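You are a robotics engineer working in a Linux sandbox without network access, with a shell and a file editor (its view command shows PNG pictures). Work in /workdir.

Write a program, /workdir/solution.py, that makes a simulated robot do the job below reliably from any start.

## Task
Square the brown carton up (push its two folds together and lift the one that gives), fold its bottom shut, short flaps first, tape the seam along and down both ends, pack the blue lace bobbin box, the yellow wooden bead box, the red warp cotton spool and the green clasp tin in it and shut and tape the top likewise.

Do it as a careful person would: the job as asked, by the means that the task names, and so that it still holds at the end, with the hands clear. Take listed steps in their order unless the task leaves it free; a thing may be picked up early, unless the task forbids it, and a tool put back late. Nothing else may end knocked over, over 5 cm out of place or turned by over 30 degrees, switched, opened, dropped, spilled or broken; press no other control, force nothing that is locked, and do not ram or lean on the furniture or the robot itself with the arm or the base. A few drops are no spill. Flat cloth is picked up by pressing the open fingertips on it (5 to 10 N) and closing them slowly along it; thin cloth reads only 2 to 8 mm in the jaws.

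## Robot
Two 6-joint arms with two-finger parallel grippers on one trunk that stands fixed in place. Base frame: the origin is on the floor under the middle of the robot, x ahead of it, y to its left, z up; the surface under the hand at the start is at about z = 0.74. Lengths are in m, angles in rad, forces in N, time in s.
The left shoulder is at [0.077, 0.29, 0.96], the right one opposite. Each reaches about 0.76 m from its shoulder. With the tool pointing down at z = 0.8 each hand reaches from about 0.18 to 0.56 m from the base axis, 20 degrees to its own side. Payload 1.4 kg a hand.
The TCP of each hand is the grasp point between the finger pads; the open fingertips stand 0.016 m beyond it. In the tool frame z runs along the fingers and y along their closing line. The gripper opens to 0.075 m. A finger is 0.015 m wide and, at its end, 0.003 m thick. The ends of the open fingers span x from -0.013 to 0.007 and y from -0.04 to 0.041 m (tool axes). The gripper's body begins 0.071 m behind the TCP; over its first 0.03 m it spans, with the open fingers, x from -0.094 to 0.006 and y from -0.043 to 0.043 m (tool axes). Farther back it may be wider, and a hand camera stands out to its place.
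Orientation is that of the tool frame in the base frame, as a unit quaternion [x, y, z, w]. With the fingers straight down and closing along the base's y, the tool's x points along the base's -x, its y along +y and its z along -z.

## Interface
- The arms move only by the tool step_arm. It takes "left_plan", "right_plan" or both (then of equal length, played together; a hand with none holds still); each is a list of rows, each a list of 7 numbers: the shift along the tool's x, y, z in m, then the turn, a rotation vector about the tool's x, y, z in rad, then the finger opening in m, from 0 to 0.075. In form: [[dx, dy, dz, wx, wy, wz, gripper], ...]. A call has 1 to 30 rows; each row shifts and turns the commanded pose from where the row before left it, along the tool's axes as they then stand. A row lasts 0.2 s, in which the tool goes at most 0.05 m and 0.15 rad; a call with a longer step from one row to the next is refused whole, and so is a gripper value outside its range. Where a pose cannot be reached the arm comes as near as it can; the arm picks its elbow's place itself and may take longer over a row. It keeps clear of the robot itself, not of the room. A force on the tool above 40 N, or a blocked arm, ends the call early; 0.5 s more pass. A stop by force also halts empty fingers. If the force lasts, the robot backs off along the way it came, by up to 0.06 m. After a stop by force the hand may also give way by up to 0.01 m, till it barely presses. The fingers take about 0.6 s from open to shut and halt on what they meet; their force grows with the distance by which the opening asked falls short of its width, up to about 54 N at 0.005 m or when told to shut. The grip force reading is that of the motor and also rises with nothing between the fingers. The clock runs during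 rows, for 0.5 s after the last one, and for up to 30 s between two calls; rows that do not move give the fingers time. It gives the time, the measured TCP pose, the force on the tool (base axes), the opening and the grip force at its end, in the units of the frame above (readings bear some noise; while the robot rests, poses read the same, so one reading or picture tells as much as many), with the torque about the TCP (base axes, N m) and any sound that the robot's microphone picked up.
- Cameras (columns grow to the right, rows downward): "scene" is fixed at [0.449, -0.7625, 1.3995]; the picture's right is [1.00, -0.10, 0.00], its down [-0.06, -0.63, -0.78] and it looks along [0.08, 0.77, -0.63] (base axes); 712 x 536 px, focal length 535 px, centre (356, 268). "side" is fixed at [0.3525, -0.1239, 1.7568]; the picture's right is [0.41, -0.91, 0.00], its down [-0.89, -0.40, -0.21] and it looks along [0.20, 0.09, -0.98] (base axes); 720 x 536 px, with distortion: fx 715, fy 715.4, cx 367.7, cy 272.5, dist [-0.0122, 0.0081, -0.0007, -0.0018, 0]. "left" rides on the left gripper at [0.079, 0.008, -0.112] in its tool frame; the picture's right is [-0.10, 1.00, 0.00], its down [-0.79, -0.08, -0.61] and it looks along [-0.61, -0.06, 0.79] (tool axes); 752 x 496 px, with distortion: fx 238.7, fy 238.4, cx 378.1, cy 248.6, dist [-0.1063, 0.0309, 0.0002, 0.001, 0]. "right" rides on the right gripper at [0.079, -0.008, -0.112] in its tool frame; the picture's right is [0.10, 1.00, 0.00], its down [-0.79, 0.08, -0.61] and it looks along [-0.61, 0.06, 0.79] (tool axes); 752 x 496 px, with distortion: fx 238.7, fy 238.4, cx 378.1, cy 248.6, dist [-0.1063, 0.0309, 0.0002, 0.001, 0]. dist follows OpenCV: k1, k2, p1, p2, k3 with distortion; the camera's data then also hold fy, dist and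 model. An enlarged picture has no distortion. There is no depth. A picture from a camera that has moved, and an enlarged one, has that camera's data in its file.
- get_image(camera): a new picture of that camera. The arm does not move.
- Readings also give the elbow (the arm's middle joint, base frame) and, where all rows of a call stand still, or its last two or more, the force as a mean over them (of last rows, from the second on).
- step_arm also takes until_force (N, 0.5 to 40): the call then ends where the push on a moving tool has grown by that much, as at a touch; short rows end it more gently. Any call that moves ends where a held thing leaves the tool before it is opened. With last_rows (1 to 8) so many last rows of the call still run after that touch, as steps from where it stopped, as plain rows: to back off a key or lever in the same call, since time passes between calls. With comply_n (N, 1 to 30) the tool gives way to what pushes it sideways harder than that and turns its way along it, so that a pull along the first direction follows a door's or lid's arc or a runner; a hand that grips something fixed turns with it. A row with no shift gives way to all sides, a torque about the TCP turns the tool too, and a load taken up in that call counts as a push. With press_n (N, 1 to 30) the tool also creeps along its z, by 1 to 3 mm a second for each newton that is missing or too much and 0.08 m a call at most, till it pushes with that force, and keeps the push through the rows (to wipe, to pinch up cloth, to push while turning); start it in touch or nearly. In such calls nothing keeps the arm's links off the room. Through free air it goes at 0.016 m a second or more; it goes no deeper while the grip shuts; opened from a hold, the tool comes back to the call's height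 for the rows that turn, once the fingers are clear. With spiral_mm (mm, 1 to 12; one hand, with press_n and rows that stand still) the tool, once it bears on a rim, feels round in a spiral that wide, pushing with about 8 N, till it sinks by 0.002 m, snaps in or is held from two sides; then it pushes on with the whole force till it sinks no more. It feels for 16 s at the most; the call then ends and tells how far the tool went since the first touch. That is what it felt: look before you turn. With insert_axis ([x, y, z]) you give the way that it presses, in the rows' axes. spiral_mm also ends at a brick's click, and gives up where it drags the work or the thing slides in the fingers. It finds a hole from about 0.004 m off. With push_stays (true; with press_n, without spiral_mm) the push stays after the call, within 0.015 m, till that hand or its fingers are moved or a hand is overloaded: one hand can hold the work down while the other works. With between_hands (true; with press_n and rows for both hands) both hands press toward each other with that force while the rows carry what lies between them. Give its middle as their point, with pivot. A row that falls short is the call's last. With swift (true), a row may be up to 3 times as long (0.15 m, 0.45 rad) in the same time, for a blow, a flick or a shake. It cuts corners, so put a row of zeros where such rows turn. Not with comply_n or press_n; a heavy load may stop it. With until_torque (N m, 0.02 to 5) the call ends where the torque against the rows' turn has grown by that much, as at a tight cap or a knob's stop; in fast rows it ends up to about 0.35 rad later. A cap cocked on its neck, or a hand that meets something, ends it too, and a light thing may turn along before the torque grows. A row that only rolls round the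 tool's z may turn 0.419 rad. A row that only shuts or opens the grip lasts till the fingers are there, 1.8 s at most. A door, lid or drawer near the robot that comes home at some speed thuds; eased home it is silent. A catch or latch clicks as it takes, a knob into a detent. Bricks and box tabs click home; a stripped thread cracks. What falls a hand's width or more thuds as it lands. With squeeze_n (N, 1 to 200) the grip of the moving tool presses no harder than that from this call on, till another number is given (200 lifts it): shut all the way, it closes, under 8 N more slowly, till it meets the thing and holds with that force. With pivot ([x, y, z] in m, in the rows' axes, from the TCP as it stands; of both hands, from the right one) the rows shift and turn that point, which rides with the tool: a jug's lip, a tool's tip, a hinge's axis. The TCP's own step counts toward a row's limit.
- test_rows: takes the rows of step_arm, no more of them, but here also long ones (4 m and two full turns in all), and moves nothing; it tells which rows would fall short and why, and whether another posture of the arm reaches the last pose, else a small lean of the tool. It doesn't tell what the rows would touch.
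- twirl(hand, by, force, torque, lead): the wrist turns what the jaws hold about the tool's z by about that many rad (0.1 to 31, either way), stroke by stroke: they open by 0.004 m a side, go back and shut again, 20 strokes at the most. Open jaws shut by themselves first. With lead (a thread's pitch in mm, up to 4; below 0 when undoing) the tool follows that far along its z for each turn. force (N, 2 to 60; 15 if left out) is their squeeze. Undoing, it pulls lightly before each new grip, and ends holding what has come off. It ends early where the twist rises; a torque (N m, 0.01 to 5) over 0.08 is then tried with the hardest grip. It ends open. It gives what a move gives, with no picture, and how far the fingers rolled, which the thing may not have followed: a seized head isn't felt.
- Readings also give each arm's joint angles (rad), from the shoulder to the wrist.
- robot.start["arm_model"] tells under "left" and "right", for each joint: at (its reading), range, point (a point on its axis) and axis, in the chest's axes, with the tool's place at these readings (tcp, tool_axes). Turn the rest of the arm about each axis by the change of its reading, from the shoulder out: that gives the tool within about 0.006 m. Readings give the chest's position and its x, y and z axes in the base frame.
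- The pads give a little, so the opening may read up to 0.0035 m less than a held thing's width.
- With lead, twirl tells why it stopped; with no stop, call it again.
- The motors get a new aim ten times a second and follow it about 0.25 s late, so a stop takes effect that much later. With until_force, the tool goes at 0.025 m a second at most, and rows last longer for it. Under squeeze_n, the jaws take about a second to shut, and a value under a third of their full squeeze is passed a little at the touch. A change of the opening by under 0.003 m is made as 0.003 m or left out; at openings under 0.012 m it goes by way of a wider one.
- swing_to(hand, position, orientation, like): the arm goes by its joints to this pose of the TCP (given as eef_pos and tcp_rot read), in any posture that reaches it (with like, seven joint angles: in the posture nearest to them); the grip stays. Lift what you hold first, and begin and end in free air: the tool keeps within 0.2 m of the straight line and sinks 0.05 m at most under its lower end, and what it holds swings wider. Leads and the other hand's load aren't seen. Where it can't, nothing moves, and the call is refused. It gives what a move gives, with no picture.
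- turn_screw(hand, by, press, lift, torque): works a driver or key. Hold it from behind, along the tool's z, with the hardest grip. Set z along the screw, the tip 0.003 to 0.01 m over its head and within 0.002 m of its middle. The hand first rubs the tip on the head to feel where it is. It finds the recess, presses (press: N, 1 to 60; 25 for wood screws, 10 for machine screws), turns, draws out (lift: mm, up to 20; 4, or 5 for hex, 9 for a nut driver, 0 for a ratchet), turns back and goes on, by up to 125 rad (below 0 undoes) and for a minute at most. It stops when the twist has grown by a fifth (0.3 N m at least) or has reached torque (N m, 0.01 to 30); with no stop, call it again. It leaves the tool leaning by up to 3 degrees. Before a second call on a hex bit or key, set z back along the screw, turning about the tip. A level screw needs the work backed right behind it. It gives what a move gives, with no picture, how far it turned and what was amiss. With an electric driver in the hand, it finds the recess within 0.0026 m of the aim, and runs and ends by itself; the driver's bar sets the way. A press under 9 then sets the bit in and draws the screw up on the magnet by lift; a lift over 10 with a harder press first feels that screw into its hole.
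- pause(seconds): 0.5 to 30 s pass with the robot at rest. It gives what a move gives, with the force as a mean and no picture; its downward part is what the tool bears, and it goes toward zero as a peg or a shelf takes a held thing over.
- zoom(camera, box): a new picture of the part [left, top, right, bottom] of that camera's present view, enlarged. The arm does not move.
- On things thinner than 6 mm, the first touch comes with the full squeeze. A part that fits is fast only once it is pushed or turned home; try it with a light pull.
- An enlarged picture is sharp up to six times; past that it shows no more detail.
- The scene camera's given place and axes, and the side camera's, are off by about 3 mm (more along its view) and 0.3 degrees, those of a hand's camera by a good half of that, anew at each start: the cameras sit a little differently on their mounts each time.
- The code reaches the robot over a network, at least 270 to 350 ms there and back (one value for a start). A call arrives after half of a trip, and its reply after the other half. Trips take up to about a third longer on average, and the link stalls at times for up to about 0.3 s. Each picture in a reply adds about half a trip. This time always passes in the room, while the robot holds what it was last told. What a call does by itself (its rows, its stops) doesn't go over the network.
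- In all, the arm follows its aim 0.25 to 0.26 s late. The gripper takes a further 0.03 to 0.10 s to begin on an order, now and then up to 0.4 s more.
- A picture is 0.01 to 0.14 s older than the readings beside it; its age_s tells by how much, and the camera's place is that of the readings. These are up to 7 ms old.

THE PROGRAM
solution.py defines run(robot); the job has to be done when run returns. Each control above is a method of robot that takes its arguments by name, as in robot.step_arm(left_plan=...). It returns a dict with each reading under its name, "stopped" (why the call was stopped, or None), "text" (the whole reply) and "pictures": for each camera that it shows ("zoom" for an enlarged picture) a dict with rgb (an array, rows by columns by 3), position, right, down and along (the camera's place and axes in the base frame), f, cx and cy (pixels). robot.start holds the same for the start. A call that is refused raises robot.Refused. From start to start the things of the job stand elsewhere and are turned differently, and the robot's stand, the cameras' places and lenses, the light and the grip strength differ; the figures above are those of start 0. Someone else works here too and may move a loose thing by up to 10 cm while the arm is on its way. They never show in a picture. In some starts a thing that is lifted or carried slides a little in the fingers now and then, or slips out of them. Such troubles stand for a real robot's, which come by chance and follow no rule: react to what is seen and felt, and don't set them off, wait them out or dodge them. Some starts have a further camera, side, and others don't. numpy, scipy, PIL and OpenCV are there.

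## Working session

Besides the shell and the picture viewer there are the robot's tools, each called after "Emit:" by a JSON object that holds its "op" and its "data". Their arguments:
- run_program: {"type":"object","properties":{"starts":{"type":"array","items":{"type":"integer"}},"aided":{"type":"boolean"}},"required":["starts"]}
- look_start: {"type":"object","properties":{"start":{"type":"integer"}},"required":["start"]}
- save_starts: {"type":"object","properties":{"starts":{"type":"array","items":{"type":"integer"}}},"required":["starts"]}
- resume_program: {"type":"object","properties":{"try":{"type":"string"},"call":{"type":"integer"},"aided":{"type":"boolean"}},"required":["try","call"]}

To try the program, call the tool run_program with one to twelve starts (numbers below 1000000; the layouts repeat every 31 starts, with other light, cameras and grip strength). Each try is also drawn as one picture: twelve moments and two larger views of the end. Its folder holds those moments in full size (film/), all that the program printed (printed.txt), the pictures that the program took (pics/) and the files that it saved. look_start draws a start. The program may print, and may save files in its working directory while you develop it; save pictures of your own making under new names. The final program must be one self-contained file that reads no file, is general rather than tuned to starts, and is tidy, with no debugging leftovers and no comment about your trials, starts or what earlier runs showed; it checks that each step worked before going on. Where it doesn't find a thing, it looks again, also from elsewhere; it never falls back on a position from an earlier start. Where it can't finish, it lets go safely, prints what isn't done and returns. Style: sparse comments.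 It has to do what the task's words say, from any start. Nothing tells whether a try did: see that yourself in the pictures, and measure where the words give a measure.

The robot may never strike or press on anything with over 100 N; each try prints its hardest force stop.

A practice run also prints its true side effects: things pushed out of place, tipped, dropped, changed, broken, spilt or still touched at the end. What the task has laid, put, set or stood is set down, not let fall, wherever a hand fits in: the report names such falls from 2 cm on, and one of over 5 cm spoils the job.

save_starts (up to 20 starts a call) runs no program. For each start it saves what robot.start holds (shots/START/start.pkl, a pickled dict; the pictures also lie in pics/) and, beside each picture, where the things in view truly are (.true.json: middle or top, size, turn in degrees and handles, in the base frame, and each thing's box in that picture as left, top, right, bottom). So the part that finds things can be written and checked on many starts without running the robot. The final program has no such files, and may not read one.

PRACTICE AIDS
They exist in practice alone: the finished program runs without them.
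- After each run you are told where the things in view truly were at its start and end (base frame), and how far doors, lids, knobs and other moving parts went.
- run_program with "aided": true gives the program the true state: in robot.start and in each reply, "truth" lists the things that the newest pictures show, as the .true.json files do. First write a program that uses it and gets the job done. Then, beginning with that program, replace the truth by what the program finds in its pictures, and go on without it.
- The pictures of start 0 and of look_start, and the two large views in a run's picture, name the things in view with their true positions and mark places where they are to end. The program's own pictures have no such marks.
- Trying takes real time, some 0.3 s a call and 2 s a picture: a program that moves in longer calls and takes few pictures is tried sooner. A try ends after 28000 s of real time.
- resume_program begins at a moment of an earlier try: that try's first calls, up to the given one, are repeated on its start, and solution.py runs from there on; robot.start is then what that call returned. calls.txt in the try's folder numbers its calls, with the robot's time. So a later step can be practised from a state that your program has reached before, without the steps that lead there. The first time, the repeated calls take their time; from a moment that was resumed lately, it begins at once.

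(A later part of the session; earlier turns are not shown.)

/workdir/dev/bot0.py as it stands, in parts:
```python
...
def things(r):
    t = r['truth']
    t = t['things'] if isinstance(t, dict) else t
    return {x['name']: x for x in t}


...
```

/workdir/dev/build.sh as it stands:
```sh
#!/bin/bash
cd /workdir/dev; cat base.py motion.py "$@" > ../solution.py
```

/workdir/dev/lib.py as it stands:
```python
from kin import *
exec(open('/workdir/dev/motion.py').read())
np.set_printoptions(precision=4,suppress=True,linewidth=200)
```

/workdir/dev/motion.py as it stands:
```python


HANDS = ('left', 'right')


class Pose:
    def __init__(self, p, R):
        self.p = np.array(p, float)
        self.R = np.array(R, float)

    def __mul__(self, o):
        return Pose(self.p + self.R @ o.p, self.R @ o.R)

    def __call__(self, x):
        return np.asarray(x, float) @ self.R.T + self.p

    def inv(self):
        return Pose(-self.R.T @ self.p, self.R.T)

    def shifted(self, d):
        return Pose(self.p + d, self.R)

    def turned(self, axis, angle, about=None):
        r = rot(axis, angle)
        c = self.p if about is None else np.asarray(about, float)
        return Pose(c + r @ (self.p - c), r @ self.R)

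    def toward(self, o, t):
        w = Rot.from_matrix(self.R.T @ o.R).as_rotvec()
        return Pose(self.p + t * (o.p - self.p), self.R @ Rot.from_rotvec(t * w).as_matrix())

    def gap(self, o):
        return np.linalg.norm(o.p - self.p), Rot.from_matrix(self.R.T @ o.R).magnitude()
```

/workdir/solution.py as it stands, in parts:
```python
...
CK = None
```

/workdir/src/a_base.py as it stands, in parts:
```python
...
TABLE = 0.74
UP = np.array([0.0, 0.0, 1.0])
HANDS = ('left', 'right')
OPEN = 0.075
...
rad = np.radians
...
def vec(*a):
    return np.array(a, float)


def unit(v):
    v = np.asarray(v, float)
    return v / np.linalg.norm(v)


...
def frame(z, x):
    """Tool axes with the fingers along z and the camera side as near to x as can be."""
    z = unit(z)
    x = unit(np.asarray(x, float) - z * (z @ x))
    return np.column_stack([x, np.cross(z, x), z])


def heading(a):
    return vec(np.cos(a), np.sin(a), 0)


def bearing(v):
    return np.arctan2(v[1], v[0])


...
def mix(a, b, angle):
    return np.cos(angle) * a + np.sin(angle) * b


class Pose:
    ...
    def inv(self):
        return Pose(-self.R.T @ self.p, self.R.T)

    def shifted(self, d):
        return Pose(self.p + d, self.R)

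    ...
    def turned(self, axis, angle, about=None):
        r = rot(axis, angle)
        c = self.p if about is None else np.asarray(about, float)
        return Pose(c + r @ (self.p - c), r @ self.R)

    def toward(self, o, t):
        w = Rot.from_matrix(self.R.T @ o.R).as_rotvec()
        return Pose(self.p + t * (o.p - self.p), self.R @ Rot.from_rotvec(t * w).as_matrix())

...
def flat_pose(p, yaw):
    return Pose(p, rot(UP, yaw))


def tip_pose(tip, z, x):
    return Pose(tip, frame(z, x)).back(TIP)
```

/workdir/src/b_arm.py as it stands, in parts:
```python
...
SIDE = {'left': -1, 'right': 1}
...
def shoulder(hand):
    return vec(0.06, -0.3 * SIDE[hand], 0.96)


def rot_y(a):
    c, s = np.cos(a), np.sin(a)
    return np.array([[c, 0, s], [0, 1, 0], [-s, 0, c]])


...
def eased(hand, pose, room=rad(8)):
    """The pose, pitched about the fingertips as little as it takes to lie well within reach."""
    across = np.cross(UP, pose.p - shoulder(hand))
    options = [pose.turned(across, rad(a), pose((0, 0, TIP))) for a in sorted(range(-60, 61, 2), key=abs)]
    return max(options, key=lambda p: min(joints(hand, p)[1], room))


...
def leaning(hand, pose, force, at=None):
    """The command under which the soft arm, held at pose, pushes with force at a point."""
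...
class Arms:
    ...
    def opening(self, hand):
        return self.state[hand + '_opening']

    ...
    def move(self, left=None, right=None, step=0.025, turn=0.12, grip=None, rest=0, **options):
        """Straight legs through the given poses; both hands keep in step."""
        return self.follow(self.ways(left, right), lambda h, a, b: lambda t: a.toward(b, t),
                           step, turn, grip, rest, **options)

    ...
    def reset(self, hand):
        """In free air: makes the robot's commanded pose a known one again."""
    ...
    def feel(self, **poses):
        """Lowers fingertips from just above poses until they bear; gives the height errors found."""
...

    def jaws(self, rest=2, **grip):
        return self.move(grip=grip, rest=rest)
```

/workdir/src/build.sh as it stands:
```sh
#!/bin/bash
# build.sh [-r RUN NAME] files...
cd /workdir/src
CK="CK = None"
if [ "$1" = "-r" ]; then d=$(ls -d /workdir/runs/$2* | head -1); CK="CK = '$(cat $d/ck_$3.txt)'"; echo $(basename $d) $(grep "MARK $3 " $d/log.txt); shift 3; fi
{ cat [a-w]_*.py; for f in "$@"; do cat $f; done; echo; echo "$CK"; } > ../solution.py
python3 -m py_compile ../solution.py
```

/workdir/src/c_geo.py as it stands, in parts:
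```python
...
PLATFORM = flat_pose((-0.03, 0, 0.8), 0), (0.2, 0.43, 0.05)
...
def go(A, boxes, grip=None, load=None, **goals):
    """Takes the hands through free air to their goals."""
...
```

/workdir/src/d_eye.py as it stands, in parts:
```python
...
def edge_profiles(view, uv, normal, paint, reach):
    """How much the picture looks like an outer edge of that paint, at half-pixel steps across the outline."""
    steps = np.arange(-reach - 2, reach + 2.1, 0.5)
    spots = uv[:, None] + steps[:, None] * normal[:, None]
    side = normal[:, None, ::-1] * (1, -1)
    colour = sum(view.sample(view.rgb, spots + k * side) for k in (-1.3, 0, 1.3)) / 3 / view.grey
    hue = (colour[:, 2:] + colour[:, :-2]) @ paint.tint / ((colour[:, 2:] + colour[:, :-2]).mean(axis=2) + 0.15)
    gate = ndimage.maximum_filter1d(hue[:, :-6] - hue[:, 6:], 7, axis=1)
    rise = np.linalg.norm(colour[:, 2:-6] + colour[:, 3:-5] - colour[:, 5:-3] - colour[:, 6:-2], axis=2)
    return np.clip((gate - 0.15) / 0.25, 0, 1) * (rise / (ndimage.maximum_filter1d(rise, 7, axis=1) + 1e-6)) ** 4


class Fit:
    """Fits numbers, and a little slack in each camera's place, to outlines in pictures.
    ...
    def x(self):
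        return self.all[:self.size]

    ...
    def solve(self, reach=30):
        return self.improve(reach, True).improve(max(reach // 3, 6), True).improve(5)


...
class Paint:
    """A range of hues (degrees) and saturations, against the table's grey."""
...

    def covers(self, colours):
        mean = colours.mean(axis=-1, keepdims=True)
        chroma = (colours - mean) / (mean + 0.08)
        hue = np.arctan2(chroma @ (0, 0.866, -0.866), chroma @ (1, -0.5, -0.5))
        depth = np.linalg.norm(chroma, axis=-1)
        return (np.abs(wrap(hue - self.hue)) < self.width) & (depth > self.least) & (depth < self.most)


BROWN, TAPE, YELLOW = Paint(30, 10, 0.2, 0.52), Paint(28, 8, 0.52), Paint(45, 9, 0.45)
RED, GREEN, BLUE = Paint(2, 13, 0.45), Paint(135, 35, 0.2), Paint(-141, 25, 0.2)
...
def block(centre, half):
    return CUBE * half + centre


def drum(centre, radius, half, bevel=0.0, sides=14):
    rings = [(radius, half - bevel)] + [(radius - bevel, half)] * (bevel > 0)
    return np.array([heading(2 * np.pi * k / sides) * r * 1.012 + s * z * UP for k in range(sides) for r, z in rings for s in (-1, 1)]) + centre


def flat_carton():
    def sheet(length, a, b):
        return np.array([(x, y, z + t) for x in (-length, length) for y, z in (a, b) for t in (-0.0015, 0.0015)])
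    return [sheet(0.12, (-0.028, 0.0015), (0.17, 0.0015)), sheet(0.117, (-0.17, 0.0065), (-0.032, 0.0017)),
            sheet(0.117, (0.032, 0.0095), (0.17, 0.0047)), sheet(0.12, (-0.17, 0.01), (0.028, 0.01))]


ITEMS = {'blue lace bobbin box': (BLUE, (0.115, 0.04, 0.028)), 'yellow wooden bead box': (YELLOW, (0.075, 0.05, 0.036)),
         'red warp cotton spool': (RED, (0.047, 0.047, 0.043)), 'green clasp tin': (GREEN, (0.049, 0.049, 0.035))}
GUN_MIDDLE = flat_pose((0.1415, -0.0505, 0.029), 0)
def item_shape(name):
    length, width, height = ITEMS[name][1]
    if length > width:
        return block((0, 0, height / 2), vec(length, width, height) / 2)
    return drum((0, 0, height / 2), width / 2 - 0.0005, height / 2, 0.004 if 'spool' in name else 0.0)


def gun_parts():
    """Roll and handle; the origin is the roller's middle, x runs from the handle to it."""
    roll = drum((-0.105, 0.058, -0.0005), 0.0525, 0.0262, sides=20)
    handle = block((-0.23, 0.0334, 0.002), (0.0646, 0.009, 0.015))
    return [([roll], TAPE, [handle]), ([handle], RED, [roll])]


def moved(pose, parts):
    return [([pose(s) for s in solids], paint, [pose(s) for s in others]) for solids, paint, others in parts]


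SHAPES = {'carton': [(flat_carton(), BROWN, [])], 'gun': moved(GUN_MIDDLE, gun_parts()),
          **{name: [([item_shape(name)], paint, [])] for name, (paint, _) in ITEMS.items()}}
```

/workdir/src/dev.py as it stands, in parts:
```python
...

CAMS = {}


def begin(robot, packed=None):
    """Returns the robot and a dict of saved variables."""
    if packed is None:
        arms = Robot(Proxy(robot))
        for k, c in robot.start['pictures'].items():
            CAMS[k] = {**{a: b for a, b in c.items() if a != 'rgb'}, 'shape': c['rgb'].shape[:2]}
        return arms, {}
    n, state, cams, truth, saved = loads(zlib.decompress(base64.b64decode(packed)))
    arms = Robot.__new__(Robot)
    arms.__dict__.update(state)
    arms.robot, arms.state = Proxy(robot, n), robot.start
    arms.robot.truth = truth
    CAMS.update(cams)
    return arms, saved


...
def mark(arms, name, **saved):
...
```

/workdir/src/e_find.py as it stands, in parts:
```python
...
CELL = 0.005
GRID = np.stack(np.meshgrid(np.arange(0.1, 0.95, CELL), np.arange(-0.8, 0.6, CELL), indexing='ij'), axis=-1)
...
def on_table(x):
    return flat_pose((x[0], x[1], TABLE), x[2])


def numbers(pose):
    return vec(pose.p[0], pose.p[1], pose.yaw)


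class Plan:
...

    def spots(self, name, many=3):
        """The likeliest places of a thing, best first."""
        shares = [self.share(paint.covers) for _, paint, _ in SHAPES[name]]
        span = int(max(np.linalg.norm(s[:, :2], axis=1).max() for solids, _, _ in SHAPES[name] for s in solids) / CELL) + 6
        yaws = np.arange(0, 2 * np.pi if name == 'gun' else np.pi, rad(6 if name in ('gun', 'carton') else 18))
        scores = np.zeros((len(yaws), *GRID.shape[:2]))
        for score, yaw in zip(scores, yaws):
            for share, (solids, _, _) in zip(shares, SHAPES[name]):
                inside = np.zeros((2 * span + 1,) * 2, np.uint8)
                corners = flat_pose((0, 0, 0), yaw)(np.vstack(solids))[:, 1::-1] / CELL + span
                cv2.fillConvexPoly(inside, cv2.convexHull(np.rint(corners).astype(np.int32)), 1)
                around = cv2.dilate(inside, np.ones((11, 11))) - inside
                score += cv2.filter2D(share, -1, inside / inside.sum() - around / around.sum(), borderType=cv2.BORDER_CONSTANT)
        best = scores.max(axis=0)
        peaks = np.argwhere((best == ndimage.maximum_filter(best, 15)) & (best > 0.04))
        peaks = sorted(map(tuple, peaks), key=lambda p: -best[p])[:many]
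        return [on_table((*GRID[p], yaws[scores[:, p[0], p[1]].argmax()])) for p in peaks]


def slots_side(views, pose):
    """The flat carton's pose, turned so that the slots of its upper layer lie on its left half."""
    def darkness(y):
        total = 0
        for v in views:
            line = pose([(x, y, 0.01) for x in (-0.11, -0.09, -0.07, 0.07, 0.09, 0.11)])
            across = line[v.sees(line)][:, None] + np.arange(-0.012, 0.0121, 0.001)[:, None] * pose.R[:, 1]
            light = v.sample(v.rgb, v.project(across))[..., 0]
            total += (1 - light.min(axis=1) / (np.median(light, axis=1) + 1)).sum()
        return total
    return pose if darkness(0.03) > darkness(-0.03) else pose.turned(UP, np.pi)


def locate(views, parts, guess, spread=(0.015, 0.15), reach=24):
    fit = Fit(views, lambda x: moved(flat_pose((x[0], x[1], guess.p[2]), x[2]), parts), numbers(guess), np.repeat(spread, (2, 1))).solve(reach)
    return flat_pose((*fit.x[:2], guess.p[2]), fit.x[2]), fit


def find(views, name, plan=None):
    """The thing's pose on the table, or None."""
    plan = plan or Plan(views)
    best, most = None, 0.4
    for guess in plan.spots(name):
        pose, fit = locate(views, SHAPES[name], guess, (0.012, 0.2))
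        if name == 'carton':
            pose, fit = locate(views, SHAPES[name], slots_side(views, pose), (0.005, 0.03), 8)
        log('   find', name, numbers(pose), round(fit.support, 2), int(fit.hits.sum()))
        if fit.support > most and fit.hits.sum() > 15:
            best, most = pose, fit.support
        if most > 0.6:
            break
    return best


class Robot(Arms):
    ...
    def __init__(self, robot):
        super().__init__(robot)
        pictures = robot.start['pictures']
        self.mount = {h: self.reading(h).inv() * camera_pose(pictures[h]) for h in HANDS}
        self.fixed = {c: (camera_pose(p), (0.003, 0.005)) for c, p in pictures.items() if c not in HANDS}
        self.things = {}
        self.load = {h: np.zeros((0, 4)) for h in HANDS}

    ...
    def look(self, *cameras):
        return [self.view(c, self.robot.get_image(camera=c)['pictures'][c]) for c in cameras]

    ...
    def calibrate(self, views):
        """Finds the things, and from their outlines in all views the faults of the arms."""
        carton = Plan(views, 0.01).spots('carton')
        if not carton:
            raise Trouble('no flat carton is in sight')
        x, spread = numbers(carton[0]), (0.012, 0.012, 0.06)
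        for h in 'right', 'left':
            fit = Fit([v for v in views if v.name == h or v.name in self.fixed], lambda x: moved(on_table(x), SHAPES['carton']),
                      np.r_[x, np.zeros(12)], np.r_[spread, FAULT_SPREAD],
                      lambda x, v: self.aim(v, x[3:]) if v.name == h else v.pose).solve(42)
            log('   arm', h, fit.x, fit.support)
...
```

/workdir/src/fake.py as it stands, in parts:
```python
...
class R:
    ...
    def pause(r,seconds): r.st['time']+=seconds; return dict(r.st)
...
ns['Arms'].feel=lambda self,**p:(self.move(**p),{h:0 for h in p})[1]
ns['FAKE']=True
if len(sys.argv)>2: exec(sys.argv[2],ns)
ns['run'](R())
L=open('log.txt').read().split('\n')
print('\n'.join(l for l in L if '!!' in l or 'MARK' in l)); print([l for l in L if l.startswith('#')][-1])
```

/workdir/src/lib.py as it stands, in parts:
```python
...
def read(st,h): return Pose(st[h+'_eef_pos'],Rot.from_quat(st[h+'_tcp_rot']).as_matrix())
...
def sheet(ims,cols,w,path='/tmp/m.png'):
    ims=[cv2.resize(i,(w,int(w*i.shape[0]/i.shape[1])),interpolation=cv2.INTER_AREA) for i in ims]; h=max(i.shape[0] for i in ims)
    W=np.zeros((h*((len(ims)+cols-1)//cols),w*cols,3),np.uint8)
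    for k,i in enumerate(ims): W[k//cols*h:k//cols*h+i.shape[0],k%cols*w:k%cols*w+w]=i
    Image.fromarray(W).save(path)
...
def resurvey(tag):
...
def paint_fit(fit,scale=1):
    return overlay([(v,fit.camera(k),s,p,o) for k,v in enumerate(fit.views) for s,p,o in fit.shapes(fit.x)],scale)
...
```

```bash
cd /workdir/src; python3 - <<'E'
s=open('d_eye.py').read()
s=s.replace("""    hue = (colour[:, 2:] + colour[:, :-2]) @ paint.tint / ((colour[:, 2:] + colour[:, :-2]).mean(axis=2) + 0.15)
""","""    hue = paint.level((colour[:, 2:] + colour[:, :-2]) / 2)
""")
s=s.replace("""    def covers(self, colours):
        mean = colours.mean(axis=-1, keepdims=True)
""","""    def level(self, colours):
        return colours @ self.tint / (colours.mean(axis=-1) + 0.075)

    def covers(self, colours):
        mean = colours.mean(axis=-1, keepdims=True)
""")
s=s.replace("""BROWN, TAPE, YELLOW =""","""class Label:
    def level(self, colours):
        return 0.7 * np.log(colours[..., 0] + 0.05)


GREY = Paint(0, 181, -1, 0.16)
BROWN, TAPE, YELLOW =""")
s=s.replace("""SHAPES = {'carton': [(flat_carton(), BROWN, [])], 'gun': moved(GUN_MIDDLE, gun_parts()),
          **{name: [([item_shape(name)], paint, [])] for name, (paint, _) in ITEMS.items()}}""",
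"""def item_parts(name):
    if 'tin' in name:
        return [([item_shape(name)], GREEN, []), ([drum((0, 0, 0.035), 0.0218, 0.0002)], Label(), [])]
    return [([item_shape(name)], ITEMS[name][0], [])]


def open_carton(skew, upper, lower):
    \"\"\"The origin is the middle of the upper rim and y runs along the seam. Flaps: +x, -x, +y, -y.\"\"\"
    solids = [block((0, 0, -0.05), (0.0715, 0.1015, 0.0485))]
    for end, angles in (1, upper), (-1, lower):
        for out, angle in zip(np.array([(1, 0, 0), (-1, 0, 0), (0, 1, 0), (0, -1, 0)]), angles):
            hinge = out * (0.07, 0.1, 0) + (end * (0.05 - 0.003 * abs(out[1])) - 0.05) * UP
            axes = np.array([mix(end * UP, -out, angle), np.cross(UP, out), mix(out, end * UP, angle)])
            solids.append(hinge + block((0.035, 0, 0), (0.035, 0.098 if out[0] else 0.067, 0.0015)) @ axes)
    return [([s @ np.array([[np.cos(skew), np.sin(skew), 0], [0, 1, 0], [0, 0, 1]]) for s in solids], BROWN, [])]


SHAPES = {'carton': [(flat_carton(), BROWN, [])], 'gun': moved(GUN_MIDDLE, gun_parts()), **{name: item_parts(name) for name in ITEMS}}""")
open('d_eye.py','w').write(s)
s=open('e_find.py').read()
a=s.index('    def spots(self, name'); b=s.index('def slots_side')
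s=s[:a]+'''    def spots(self, parts, period=np.pi, many=3):
        """The likeliest places of a thing on the grey table, best first."""
        parts = [(np.vstack(solids), self.share(paint.covers)) for solids, paint, _ in parts if isinstance(paint, Paint)]
        span = int(max(np.linalg.norm(corners[:, :2], axis=1).max() for corners, _ in parts) / CELL) + 6
        yaws = np.arange(0, period, rad(6 if span > 25 else 18))
        scores = np.zeros((len(yaws), *GRID.shape[:2]))
        for score, yaw in zip(scores, yaws):
            for corners, share in parts:
                inside = np.zeros((2 * span + 1,) * 2, np.uint8)
                corners = flat_pose((0, 0, 0), yaw)(corners)[:, 1::-1] / CELL + span
                cv2.fillConvexPoly(inside, cv2.convexHull(np.rint(corners).astype(np.int32)), 1)
                around = cv2.dilate(inside, np.ones((11, 11))) - inside
                score += cv2.filter2D(share, -1, inside / inside.sum() - around / around.sum(), borderType=cv2.BORDER_CONSTANT)
        best = scores.max(axis=0) * np.minimum(ndimage.uniform_filter(self.share(GREY.covers), 2 * span + 9) / 0.35, 1)
        peaks = np.argwhere((best == ndimage.maximum_filter(best, 15)) & (best > 0.04))
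        peaks = sorted(map(tuple, peaks), key=lambda p: -best[p])[:many]
        log('   spots', [(GRID[p], round(best[p], 2)) for p in peaks])
        return [on_table((*GRID[p], yaws[scores[:, p[0], p[1]].argmax()])) for p in peaks]


'''+s[b:]
s=s.replace("plan.spots(name)","plan.spots(SHAPES[name], 2 * np.pi if name == 'gun' else np.pi)").replace(".spots('carton')",".spots(SHAPES['carton'])")
open('e_find.py','w').write(s)
E
cat > /tmp/t1.py <<'E'
exec(open('/workdir/src/lib.py').read())
import time
def log(*a): print(*[str(x).replace('array','').replace('np.float64','') for x in a])
for tag in '043_start25','043_start28':
    A,views,T=resurvey(tag); t=time.time()
    A.calibrate(views); print(time.time()-t)
    for n,p in A.things.items(): print(n,numbers(p), T.get(n,{}).get('centre'))
E
python3 /tmp/t1.py | cut -c1-200
```

```text
   spots [(([ 0.425, -0.13 ]), (0.6)), (([ 0.22, -0.63]), (0.45)), (([ 0.22 , -0.565]), (0.41))]
   arm right [ 0.421  -0.1304  0.1856  0.0025  0.0025 -0.0017  0.0161  0.0003 -0.072   0.006  -0.001  -0.0002  0.0009  0.0012 -0.0001] 0.5377964971736596
   arm left [ 0.4205 -0.1311  0.1875 -0.0054  0.0017  0.0028  0.0203 -0.03    0.0088  0.0077  0.0046  0.0005  0.0008 -0.0012 -0.0002] 0.544924910457288
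   spots [(([ 0.415, -0.13 ]), (0.63)), (([ 0.225, -0.5  ]), (0.42)), (([ 0.22, -0.63]), (0.4))]
   find carton [ 0.4206 -0.1308  0.1863] 0.54 1632
   find carton [ 0.2029 -0.5052 -3.1329] 0.2 144
   find carton [ 0.2018 -0.6357 -0.0077] 0.28 81
   spots [(([ 0.52, -0.45]), (1.1)), (([ 0.36, -0.52]), (0.63)), (([ 0.58 , -0.575]), (0.32))]
   find gun [ 0.5246 -0.4543  0.141 ] 0.9 623
   spots [(([0.41 , 0.255]), (0.33))]
   find blue lace bobbin box [0.4177 0.2713 2.3324] 0.77 330
   spots [(([0.565, 0.13 ]), (0.48))]
   find yellow wooden bead box [0.5813 0.1274 1.3261] 0.93 339
   spots [(([ 0.405, -0.5  ]), (0.67)), (([0.4  , 0.165]), (0.64)), (([ 0.485, -0.485]), (0.63))]
   find red warp cotton spool [ 0.4043 -0.5102  1.5496] 0.36 50
   find red warp cotton spool [0.3956 0.162  1.9161] 0.71 249
   spots [(([0.55 , 0.225]), (0.41))]
   find green clasp tin [0.5661 0.2331 0.0169] 0.64 249
   all [-0.0081  0.0045 -0.0039  0.0289 -0.028   0.0067  0.0064  0.0038  0.0006  0.0014 -0.0011 -0.0023] [ 0.0021  0.0023 -0.0032  0.0191  0.001  -0.0723  0.005  -0.0003 -0.0002  0.001   0.0012 -0.000
9.077320098876953
carton [ 0.4198 -0.1304  0.1849] None
gun [ 0.5237 -0.4535  0.1414] None
blue lace bobbin box [0.4161 0.2734 2.3308] [0.415, 0.271, 0.754]
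yellow wooden bead box [0.5806 0.129  1.3251] [0.578, 0.128, 0.758]
red warp cotton spool [0.3935 0.1635 1.9102] [0.393, 0.162, 0.761]
green clasp tin [0.5655 0.2355 0.0105] [0.563, 0.233, 0.757]
   spots [(([ 0.495, -0.115]), (0.89)), (([ 0.22 , -0.425]), (0.37)), (([ 0.21 , -0.075]), (0.36))]
   arm right [ 0.5007 -0.1129  0.1706 -0.0005  0.0064  0.0001 -0.0133 -0.0139  0.0206 -0.0021 -0.0019  0.0031  0.0009  0.0005 -0.0013] 0.7631668279468448
   arm left [ 0.5014 -0.1136  0.1713  0.0029 -0.0002  0.0025 -0.0179  0.014  -0.0065 -0.0053  0.0044  0.0035  0.0032  0.0005 -0.0004] 0.7502965756365709
   spots [(([ 0.495, -0.11 ]), (0.86)), (([ 0.22 , -0.425]), (0.36)), (([ 0.21, -0.05]), (0.35))]
   find carton [ 0.5011 -0.1134  0.1707] 0.76 2132
   spots [(([ 0.505, -0.415]), (1.08)), (([ 0.34 , -0.415]), (0.7)), (([ 0.575, -0.55 ]), (0.31))]
   find gun [ 0.512  -0.4169 -0.1733] 0.87 663
   spots [(([0.37, 0.17]), (0.3))]
   find blue lace bobbin box [0.3754 0.1738 1.836 ] 0.84 496
   spots [(([0.59, 0.31]), (0.42))]
   find yellow wooden bead box [0.6054 0.3278 0.8634] 0.87 170
   spots [(([ 0.47 , -0.435]), (0.63)), (([0.465, 0.12 ]), (0.56)), (([ 0.575, -0.45 ]), (0.45))]
   find red warp cotton spool [ 0.4673 -0.4348  0.3005] 0.43 77
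   find red warp cotton spool [0.4563 0.1215 1.2224] 0.69 219
   spots [(([0.37 , 0.295]), (0.29))]
   find green clasp tin [0.3767 0.3083 0.0238] 0.6 253
   all [-0.0011  0.0088 -0.0031 -0.0171  0.0159 -0.0092 -0.0059  0.002   0.0042  0.0039  0.0007 -0.0029] [-0.0012  0.0072 -0.0008 -0.0149 -0.0131  0.0196 -0.0017 -0.0021  0.0028  0.0008  0.0006 -0.000
7.227107286453247
carton [ 0.5024 -0.1134  0.1711] None
gun [ 0.514  -0.4173 -0.1748] None
blue lace bobbin box [0.3765 0.1737 1.8375] [0.377, 0.17, 0.754]
yellow wooden bead box [0.6086 0.3294 0.8665] [0.61, 0.326, 0.758]
red warp cotton spool [0.4577 0.1212 1.2108] [0.459, 0.118, 0.761]
green clasp tin [0.3776 0.3092 0.0326] [0.378, 0.304, 0.757]
```

```bash
cd /workdir/src; cat > /tmp/t1.py <<'E'
exec(open('/workdir/src/lib.py').read())
A,views,T=resurvey('043_start27')
fit=A.calibrate(views)
I=paint_fit(fit,1)
sheet([I[k] for k in (0,3,4,5,9,12)],3,600)
E
python3 /tmp/t1.py | cut -c1-200
```

```text
(no output)
```

View /tmp/m.png

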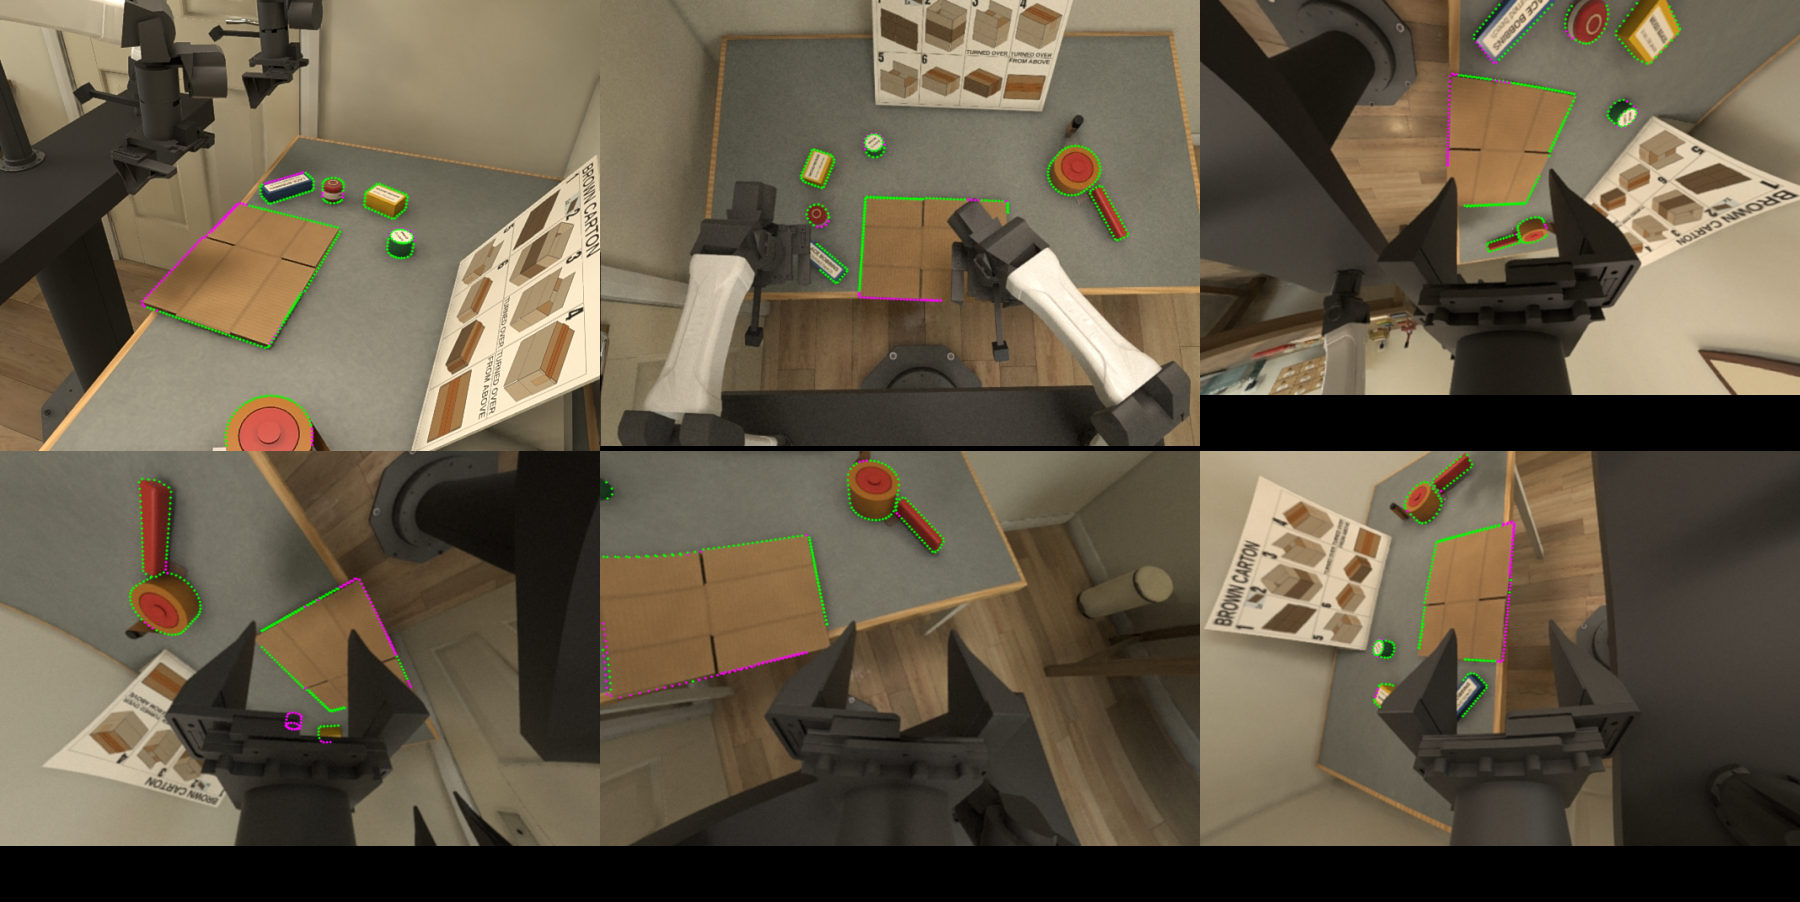

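```bash
cd /workdir/src; mkdir -p old; mv x_*.py old/; cat > f_carton.py <<'E'


# ---------------------------------------------------------------- watching the carton

class Carton:
    """The opened carton: its pose, its skew and the angles of the flaps at both ends."""

    def __init__(self, pose, skew=0.0, upper=(0, 0, 0, 0), lower=(0, 0, 0, 0)):
        self.pose, self.skew, self.upper, self.lower = pose, skew, np.array(upper, float), np.array(lower, float)
        self.support = 0.0

    def parts(self):
        return moved(self.pose, open_carton(self.skew, self.upper, self.lower))

    def boxes(self):
        corners = self.pose.inv()(np.vstack(self.parts()[0][0]))
        low, high = corners.min(axis=0), corners.max(axis=0)
        return [(Pose(self.pose((low + high) / 2), self.pose.R), (high - low) / 2)]

    def fitted(self, views, loose=(0.06,) * 4, spread=(0.012, 0.012, 0.08, 0.04), reach=30):
        def carton(x):
            return Carton(self.pose.turned(UP, x[2]).shifted((x[0], x[1], 0)), x[3], x[4:8], x[8:])
        fit = Fit(views, lambda x: carton(x).parts(), np.r_[0, 0, 0, self.skew, self.upper, self.lower],
                  np.r_[spread, loose, (0.04,) * 4]).solve(reach)
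        found = carton(fit.x)
        found.support, found.error = fit.support, fit.error
        log('   carton', found.pose.p, np.degrees([bearing(found.pose.R[:, 1]) - np.pi / 2, found.skew, *found.upper, *found.lower]).round(),
            round(fit.support, 2), fit.error[:3], [(v.name, int(h), int(c)) for v, h, c in zip(views, fit.hits[:, 0], fit.counts[:, 0])])
        return found


def watching(hand, target, distance=0.24, lean=rad(42)):
    out = unit((target - shoulder(hand)) * (1, 1, 0))
    R = frame(mix(-UP, out, lean), -out)
    return eased(hand, Pose(target - R @ (0.03, 0, distance), R))


def room(A, *without):
    """Boxes that the hands keep clear of."""
    boxes = [PLATFORM]
    for name, pose in A.things.items():
        if name not in without:
            corners = np.vstack([s for solids, _, _ in SHAPES[name] for s in solids])
            boxes.append((Pose(pose((corners.min(axis=0) + corners.max(axis=0)) / 2), pose.R), np.ptp(corners, axis=0) / 2))
    return boxes + (A.carton.boxes() if A.carton and 'carton' not in without else [])


def look_all(A):
    return A.look(*HANDS, *A.fixed)


def inspect(A, **loose):
    """Steps back from the opened carton and measures it."""
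    middle = A.carton.pose((0, 0, -0.05))
    go(A, room(A), **{h: watching(h, middle) for h in HANDS}, grip={h: OPEN for h in HANDS})
    A.carton = A.carton.fitted(look_all(A), **loose)
    truth(A)
    return A.carton
E
cat > g_square.py <<'E'


# ---------------------------------------------------------------- squaring

SQUARING = on_table((0.45, -0.17, rad(3)))


def see_flat(A):
    go(A, room(A), **{h: watching(h, A.things['carton'].p, 0.22, rad(25)) for h in HANDS}, grip={h: OPEN for h in HANDS})
    A.things['carton'], fit = locate(look_all(A), SHAPES['carton'], A.things['carton'])
    log('   flat', numbers(A.things['carton']), fit.support)


def drag(A, start, goal):
    """Slides the flat carton under two fingertips."""
    across = heading(np.pi / 2 + start.yaw - start.toward(goal, 0.5).yaw)
    spots = {h: start.inv()(start.p - SIDE[h] * 0.095 * across + 0.009 * UP) for h in HANDS}

    def pose(h, place, lift=0.0, over=0.0):
        out = unit((place(spots[h]) - shoulder(h)) * (1, 1, 0))
        beyond = over * unit(goal(spots[h]) - start(spots[h]))
        return tip_pose(place(spots[h]) + lift * UP + beyond, mix(-UP, out, rad(12)), -out)

    go(A, room(A), **{h: pose(h, start, 0.05) for h in HANDS}, grip={h: 0 for h in HANDS})
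    A.move(*[pose(h, start, 0.002) for h in HANDS])
    A.move(*[[pose(h, start)] * 5 + [pose(h, start.toward(goal, k / 4)) for k in range(1, 5)] + [pose(h, goal, 0, 0.012)]
             for h in HANDS], step=0.009, press_n=7)
    A.move(*[pose(h, goal, 0.06) for h in HANDS])
    for h in HANDS:
        A.reset(h)
    A.things['carton'] = goal


def square(A):
    """The left hand stops the left fold, the right hand pushes the right one and lifts it over."""
    flat = A.things['carton']
    v, u = flat.R[:, 0], -flat.R[:, 1]
    origin = flat.p - 0.07 * u
    felt = {'left': 0.0, 'right': 0.0, 'fold': 0.0}

    def blocker(gap, lift=0.0, tilt=27, push=0.0):
        pose = tip_pose(origin - (gap + 0.103) * u + (lift + felt['left']) * UP, mix(-UP, u, rad(tilt)), -v)
        return leaning('left', pose, push * (u - 0.3 * UP))

    def lifter(angle, lean=0, push=0.0, down=0.0, lift=0.0, gap=0.0):
        fold = origin + (0.1 + gap + felt['fold']) * u + (0.006 + lift + felt['right']) * UP + 0.14 * mix(u, UP, rad(angle))
        z = mix(-UP, u, rad(lean))
        pose = tip_pose(fold + 0.011 * z + 0.0142 * mix(u, UP, rad(lean)), z, u)
        return leaning('right', pose, -push * u - down * UP, fold)

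    go(A, room(A), left=blocker(0.012, 0.05), right=lifter(2, lift=0.05, gap=0.012), grip={'left': 0, 'right': 0.045})
    felt.update(A.feel(left=blocker(0.012), right=lifter(2, gap=0.012)))
    A.move(blocker(0.012, -0.003), lifter(2, gap=0.012, lift=0.004))
    A.move(right=lifter(2, gap=-0.038, lift=0.004), step=0.008, rest=1)
    felt['fold'] = (A.read('right').p - lifter(2).p) @ u
    log('   felt', felt)
    plan = (2, 8), (2, 16), (3, 23), (8, 23)
    A.move([blocker(0.012, -0.003, push=0.6 * f) for _, f in plan], [lifter(a, 0, f, lift=0.003) for a, f in plan], step=0.015)
    plan = (16, 19), (26, 14), (36, 10), (45, 7)
    A.move([blocker(0.012, -0.003, push=0.5 * f) for _, f in plan], [lifter(a, -5, f) for a, f in plan], step=0.012)
    plan = (55, -3, 6, 1), (65, 2, 5.5, 3), (75, 8, 5, 6), (85, 12, 4.5, 8)
    A.move(blocker(0.012, -0.002, 45), [lifter(*row) for row in plan], step=0.015)
    A.move([blocker(0.05, 0.02, 45), blocker(0.13, 0.2, 20)], step=0.04)
    plan = (95, 15, 3.5, 9), (105, 18, 2.5, 9), (115, 20, 1.5, 9), (125, 20, 1, 8), (134, 20, 1, 9)
    A.move(right=[lifter(*row) for row in plan], step=0.012)
    A.pause(4)
    plan = (130, 5), (115, 5), (100, 4), (90, 2)
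    A.move(right=[lifter(a, 20, 1, down) for a, down in plan] + [lifter(85, lift=0.06, gap=0.02)], step=0.015)
    del A.things['carton']
    A.carton = Carton(Pose(origin + felt['fold'] * u - 0.05 * v + 0.0715 * UP, frame(-v, UP)))


# ---------------------------------------------------------------- standing it up

def flap_grip(pose, pitch, tilt=0.0, flap=None):
    """The right hand on the +x flap of a carton that is tilted about its lowest edge."""
    hinge = Pose((0.0715, 0.03, 0), np.eye(3)).turned((0, 1, 0), -tilt, (-0.073, 0, TABLE - pose.p[2])).p
    return pose * Pose(hinge - 0.058 * rot_y(pitch)[:, 0], frame(rot_y(pitch) @ heading(rad(10)), (0, -1, 0)))


def stand_up(A, goal):
    """Lifts the lying carton by its upper flap and sets it down on its far end."""
    lying = A.carton.pose
    edge = Pose(lying((0.0715, 0.03 + 0.07 * A.carton.skew, 0.07)), np.column_stack([-lying.R[:, 2], lying.R[:, 1], UP]))
    z = heading(rad(10))
    grip = edge * tip_pose((0.028, 0, 0), z, np.cross(z, UP)).turned((0, 1, 0), rad(35), (0, 0, 0))
    at = lambda ahead, up: grip.shifted(edge.R @ (ahead, 0, up))
    go(A, room(A), right=at(-0.05, 0), grip={'right': 0.07})
    A.move(right=at(0.008, 0), step=0.015)
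    A.move(right=at(0.012, 0.025), step=0.008, grip={'right': 0}, rest=3)
    log('   flap', A.opening('right'))
    A.move(right=at(0.03, 0.1), step=0.02)
    pitch = rad(80)
    above = flap_grip(goal, pitch, rad(22)).shifted(0.02 * UP)
    A.move(right=[A.cmd['right'].toward(above, 0.5).shifted(0.03 * UP), above], step=0.02)
    A.move(right=[flap_grip(goal, pitch, rad(t)) for t in (22, 15, 8, 0)], step=0.012, rest=1)
    A.jaws(right=0.04)
    A.move(right=[eased('right', A.cmd['right'].shifted(d * UP)) for d in (0.03, 0.06)])
    A.carton = Carton(goal, 0, (0, 0, 0, 0), A.carton.lower)
E
python3 - <<'E'
s=open('b_arm.py').read()
s=s.replace('''    def jaws(self, rest=2''','''    def pause(self, seconds):
        self.state = self.robot.pause(seconds=seconds)

    def jaws(self, rest=2''').rstrip('\n')+'\n'
open('b_arm.py','w').write(s)
s=open('e_find.py').read()
s=s.replace("        self.things = {}\n","        self.things, self.carton = {}, None\n")
open('e_find.py','w').write(s)
s=open('dev.py').read()
s=s.replace("    arms.__dict__.update(state)\n","    arms.carton = None\n    arms.__dict__.update(state)\n")
s=s.replace("CAMS = {}\n",'''CAMS = {}


def truth(A):
    t = A.robot.truth
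    if 'brown carton left wall' in t and 'brown carton right wall' in t:
        l, r = [vec(*t[f'brown carton {n} wall']['centre']) for n in HANDS]
        short = lambda n: ''.join(w[0] for w in n.split()[2:4])
        log('   TRUE ', (l + r) / 2, round(np.degrees(bearing(l - r)) - 90), ' '.join(f"{short(n)}={x['now']:.0f}" for n, x in sorted(t.items()) if 'now' in x and 'carton' in n))
''')
open('dev.py','w').write(s)
s=open('fake.py').read()
s=s.replace("ns['FAKE']=True\n","""ns['FAKE']=True
if 'Carton' in ns: ns['Carton'].fitted=lambda self,*a,**k:self
class F: support=1
ns['locate']=lambda views,parts,guess,*a,**k:(guess,F)
""")
open('fake.py','w').write(s)
E
cat > x_t.py <<'E'
def run(robot):
    A, S = begin(robot, CK)
    drag(A, A.things['carton'], SQUARING)
    see_flat(A)
    mark(A, 'flat')
    square(A)
    inspect(A, spread=(0.012, 0.012, 0.06, 0.1))
    mark(A, 'lying')
    stand_up(A, flat_pose((0.44, -0.13, 0.91), rad(22)))
    inspect(A, loose=(0.2, 0.06, 0.06, 0.06))
    mark(A, 'standing')
E
./build.sh -r 043_start24 cal dev.py x_t.py && python3 fake.py 24; grep route /tmp/fake/log.txt | tr '\n' ';'
```

```text
043_start24 == MARK cal call 20
== MARK flat call 32
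   !!MARGIN right 1.4 row 10 [ 39.  65.  38.  87. 102. -51.]
   !!MARGIN right 1.4 row 0 [ 39.  64.  40.  87. 102. -52.]
== MARK lying call 49
== MARK standing call 63
#63 t70 r [314 -186 1058] e[0 -0 -0|-0 0 0] F[0 -1 -0] o75.0 ['']
   route left 1 0.012;   route right 1 0.008;   route left 2 0.004;   route right 1 0.003;   route left 1 0.004;   route right 2 0.002;   route left 1 0.03;   route right 1 0.029;   route right 2 0.003;   route left 1 0.004;   route right 2 -0.012;
```

Emit:
{"op": "resume_program", "data": {"try": "043_start24", "call": 20, "aided": true}}

```text
start 24: the program ran to its end; ended at 132 s after 47 calls; force stops 0; side effects: none; picture: runs/044_start24/film.png
truly, at the start (base frame, m): brown carton middle [0.395, -0.1, 0.741], turned -90.0 degrees; blue lace bobbin box middle [0.352, 0.221, 0.754], turned -176.0 degrees; brown carton inside top [0.35, -0.1, 0.813], turned -90.0 degrees; yellow wooden bead box middle [0.601, 0.135, 0.758], turned -154.0 degrees; red warp cotton spool middle [0.259, 0.109, 0.761], turned -59.0 degrees; green clasp tin middle [0.489, 0.201, 0.757], turned -168.0 degrees; brown carton left bottom flap middle [0.313, -0.07, 0.747], turned to 0.0 degrees (shut 90.0, open 0.0); brown carton front bottom flap middle [0.31, -0.1, 0.741], turned to 0.0 degrees (shut 90.0, open 0.0); brown carton left wall middle [0.395, -0.07, 0.747], turned to 2.0 degrees (shut 90.0, open 0.0); brown carton back bottom flap middle [0.309, -0.24, 0.75], turned to 0.0 degrees (shut 90.0, open 0.0); brown carton back wall middle [0.395, -0.24, 0.75], turned to 178.0 degrees (shut 90.0, open 0.0); brown carton left top flap middle [0.477, -0.07, 0.747], turned to 0.0 degrees (shut 90.0, open 0.0); brown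 carton front top flap middle [0.48, -0.1, 0.741], turned to 0.0 degrees (shut 90.0, open 0.0); brown carton back top flap middle [0.48, -0.24, 0.75], turned to 0.0 degrees (shut 90.0, open 0.0); red tape gun middle [0.414, -0.486, 0.769], turned 10.0 degrees; door lever middle [0.089, 0.522, 1.021], turned to -0.0 degrees (shut 0.0, open 40.0)
truly, at the end (base frame, m): brown carton middle [0.439, -0.106, 0.742], turned -90.0 degrees; blue lace bobbin box middle [0.352, 0.221, 0.754], turned -176.0 degrees; brown carton inside top [0.394, -0.106, 0.813], turned -90.0 degrees; yellow wooden bead box middle [0.601, 0.135, 0.758], turned -154.0 degrees; red warp cotton spool middle [0.259, 0.109, 0.761], turned -59.0 degrees; green clasp tin middle [0.489, 0.201, 0.757], turned -168.0 degrees; brown carton left bottom flap middle [0.357, -0.076, 0.747], turned to 0.2 degrees (shut 90.0, open 0.0); brown carton back bottom flap middle [0.353, -0.246, 0.75], turned to 0.3 degrees (shut 90.0, open 0.0); brown carton front bottom flap middle [0.353, -0.106, 0.742], turned to -0.1 degrees (shut 90.0, open 0.0); brown carton left wall middle [0.439, -0.076, 0.747], turned to 2.0 degrees (shut 90.0, open 0.0); brown carton back wall middle [0.439, -0.246, 0.75], turned to 178.0 degrees (shut 90.0, open 0.0); brown carton left top flap middle [0.521, -0.075, 0.747], turned to 0.2 degrees (shut 90.0, open 0.0); brown carton front top flap middle [0.524, -0.105, 0.742], turned to -0.0 degrees (shut 90.0, open 0.0); brown carton back top flap middle [0.524, -0.245, 0.75], turned to 0.4 degrees (shut 90.0, open 0.0); red tape gun middle [0.414, -0.486, 0.769], turned 10.0 degrees
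truly, parts that move: brown carton left bottom flap turns from 90 (shut) to 0 (open) degrees: 0 at the start, 0 to 0.2 on the way, 0.2 at the end; brown carton front bottom flap turns from 90 (shut) to 0 (open) degrees: 0 at the start, -0.1 to 0.1 on the way, -0.1 at the end; brown carton left wall turns from 90 (shut) to 0 (open) degrees: 2 at the start, 2 to 2 on the way, 2 at the end; brown carton back bottom flap turns from 90 (shut) to 0 (open) degrees: 0 at the start, 0 to 0.3 on the way, 0.3 at the end; brown carton back wall turns from 90 (shut) to 0 (open) degrees: 178 at the start, 178 to 178 on the way, 178 at the end; brown carton left top flap turns from 90 (shut) to 0 (open) degrees: 0 at the start, 0 to 0.2 on the way, 0.2 at the end; brown carton front top flap turns from 90 (shut) to 0 (open) degrees: 0 at the start, 0 to 0.1 on the way, -0 at the end; brown carton back top flap turns from 90 (shut) to 0 (open) degrees: 0 at the start, 0 to 0.4 on the way, 0.4 at the end
```

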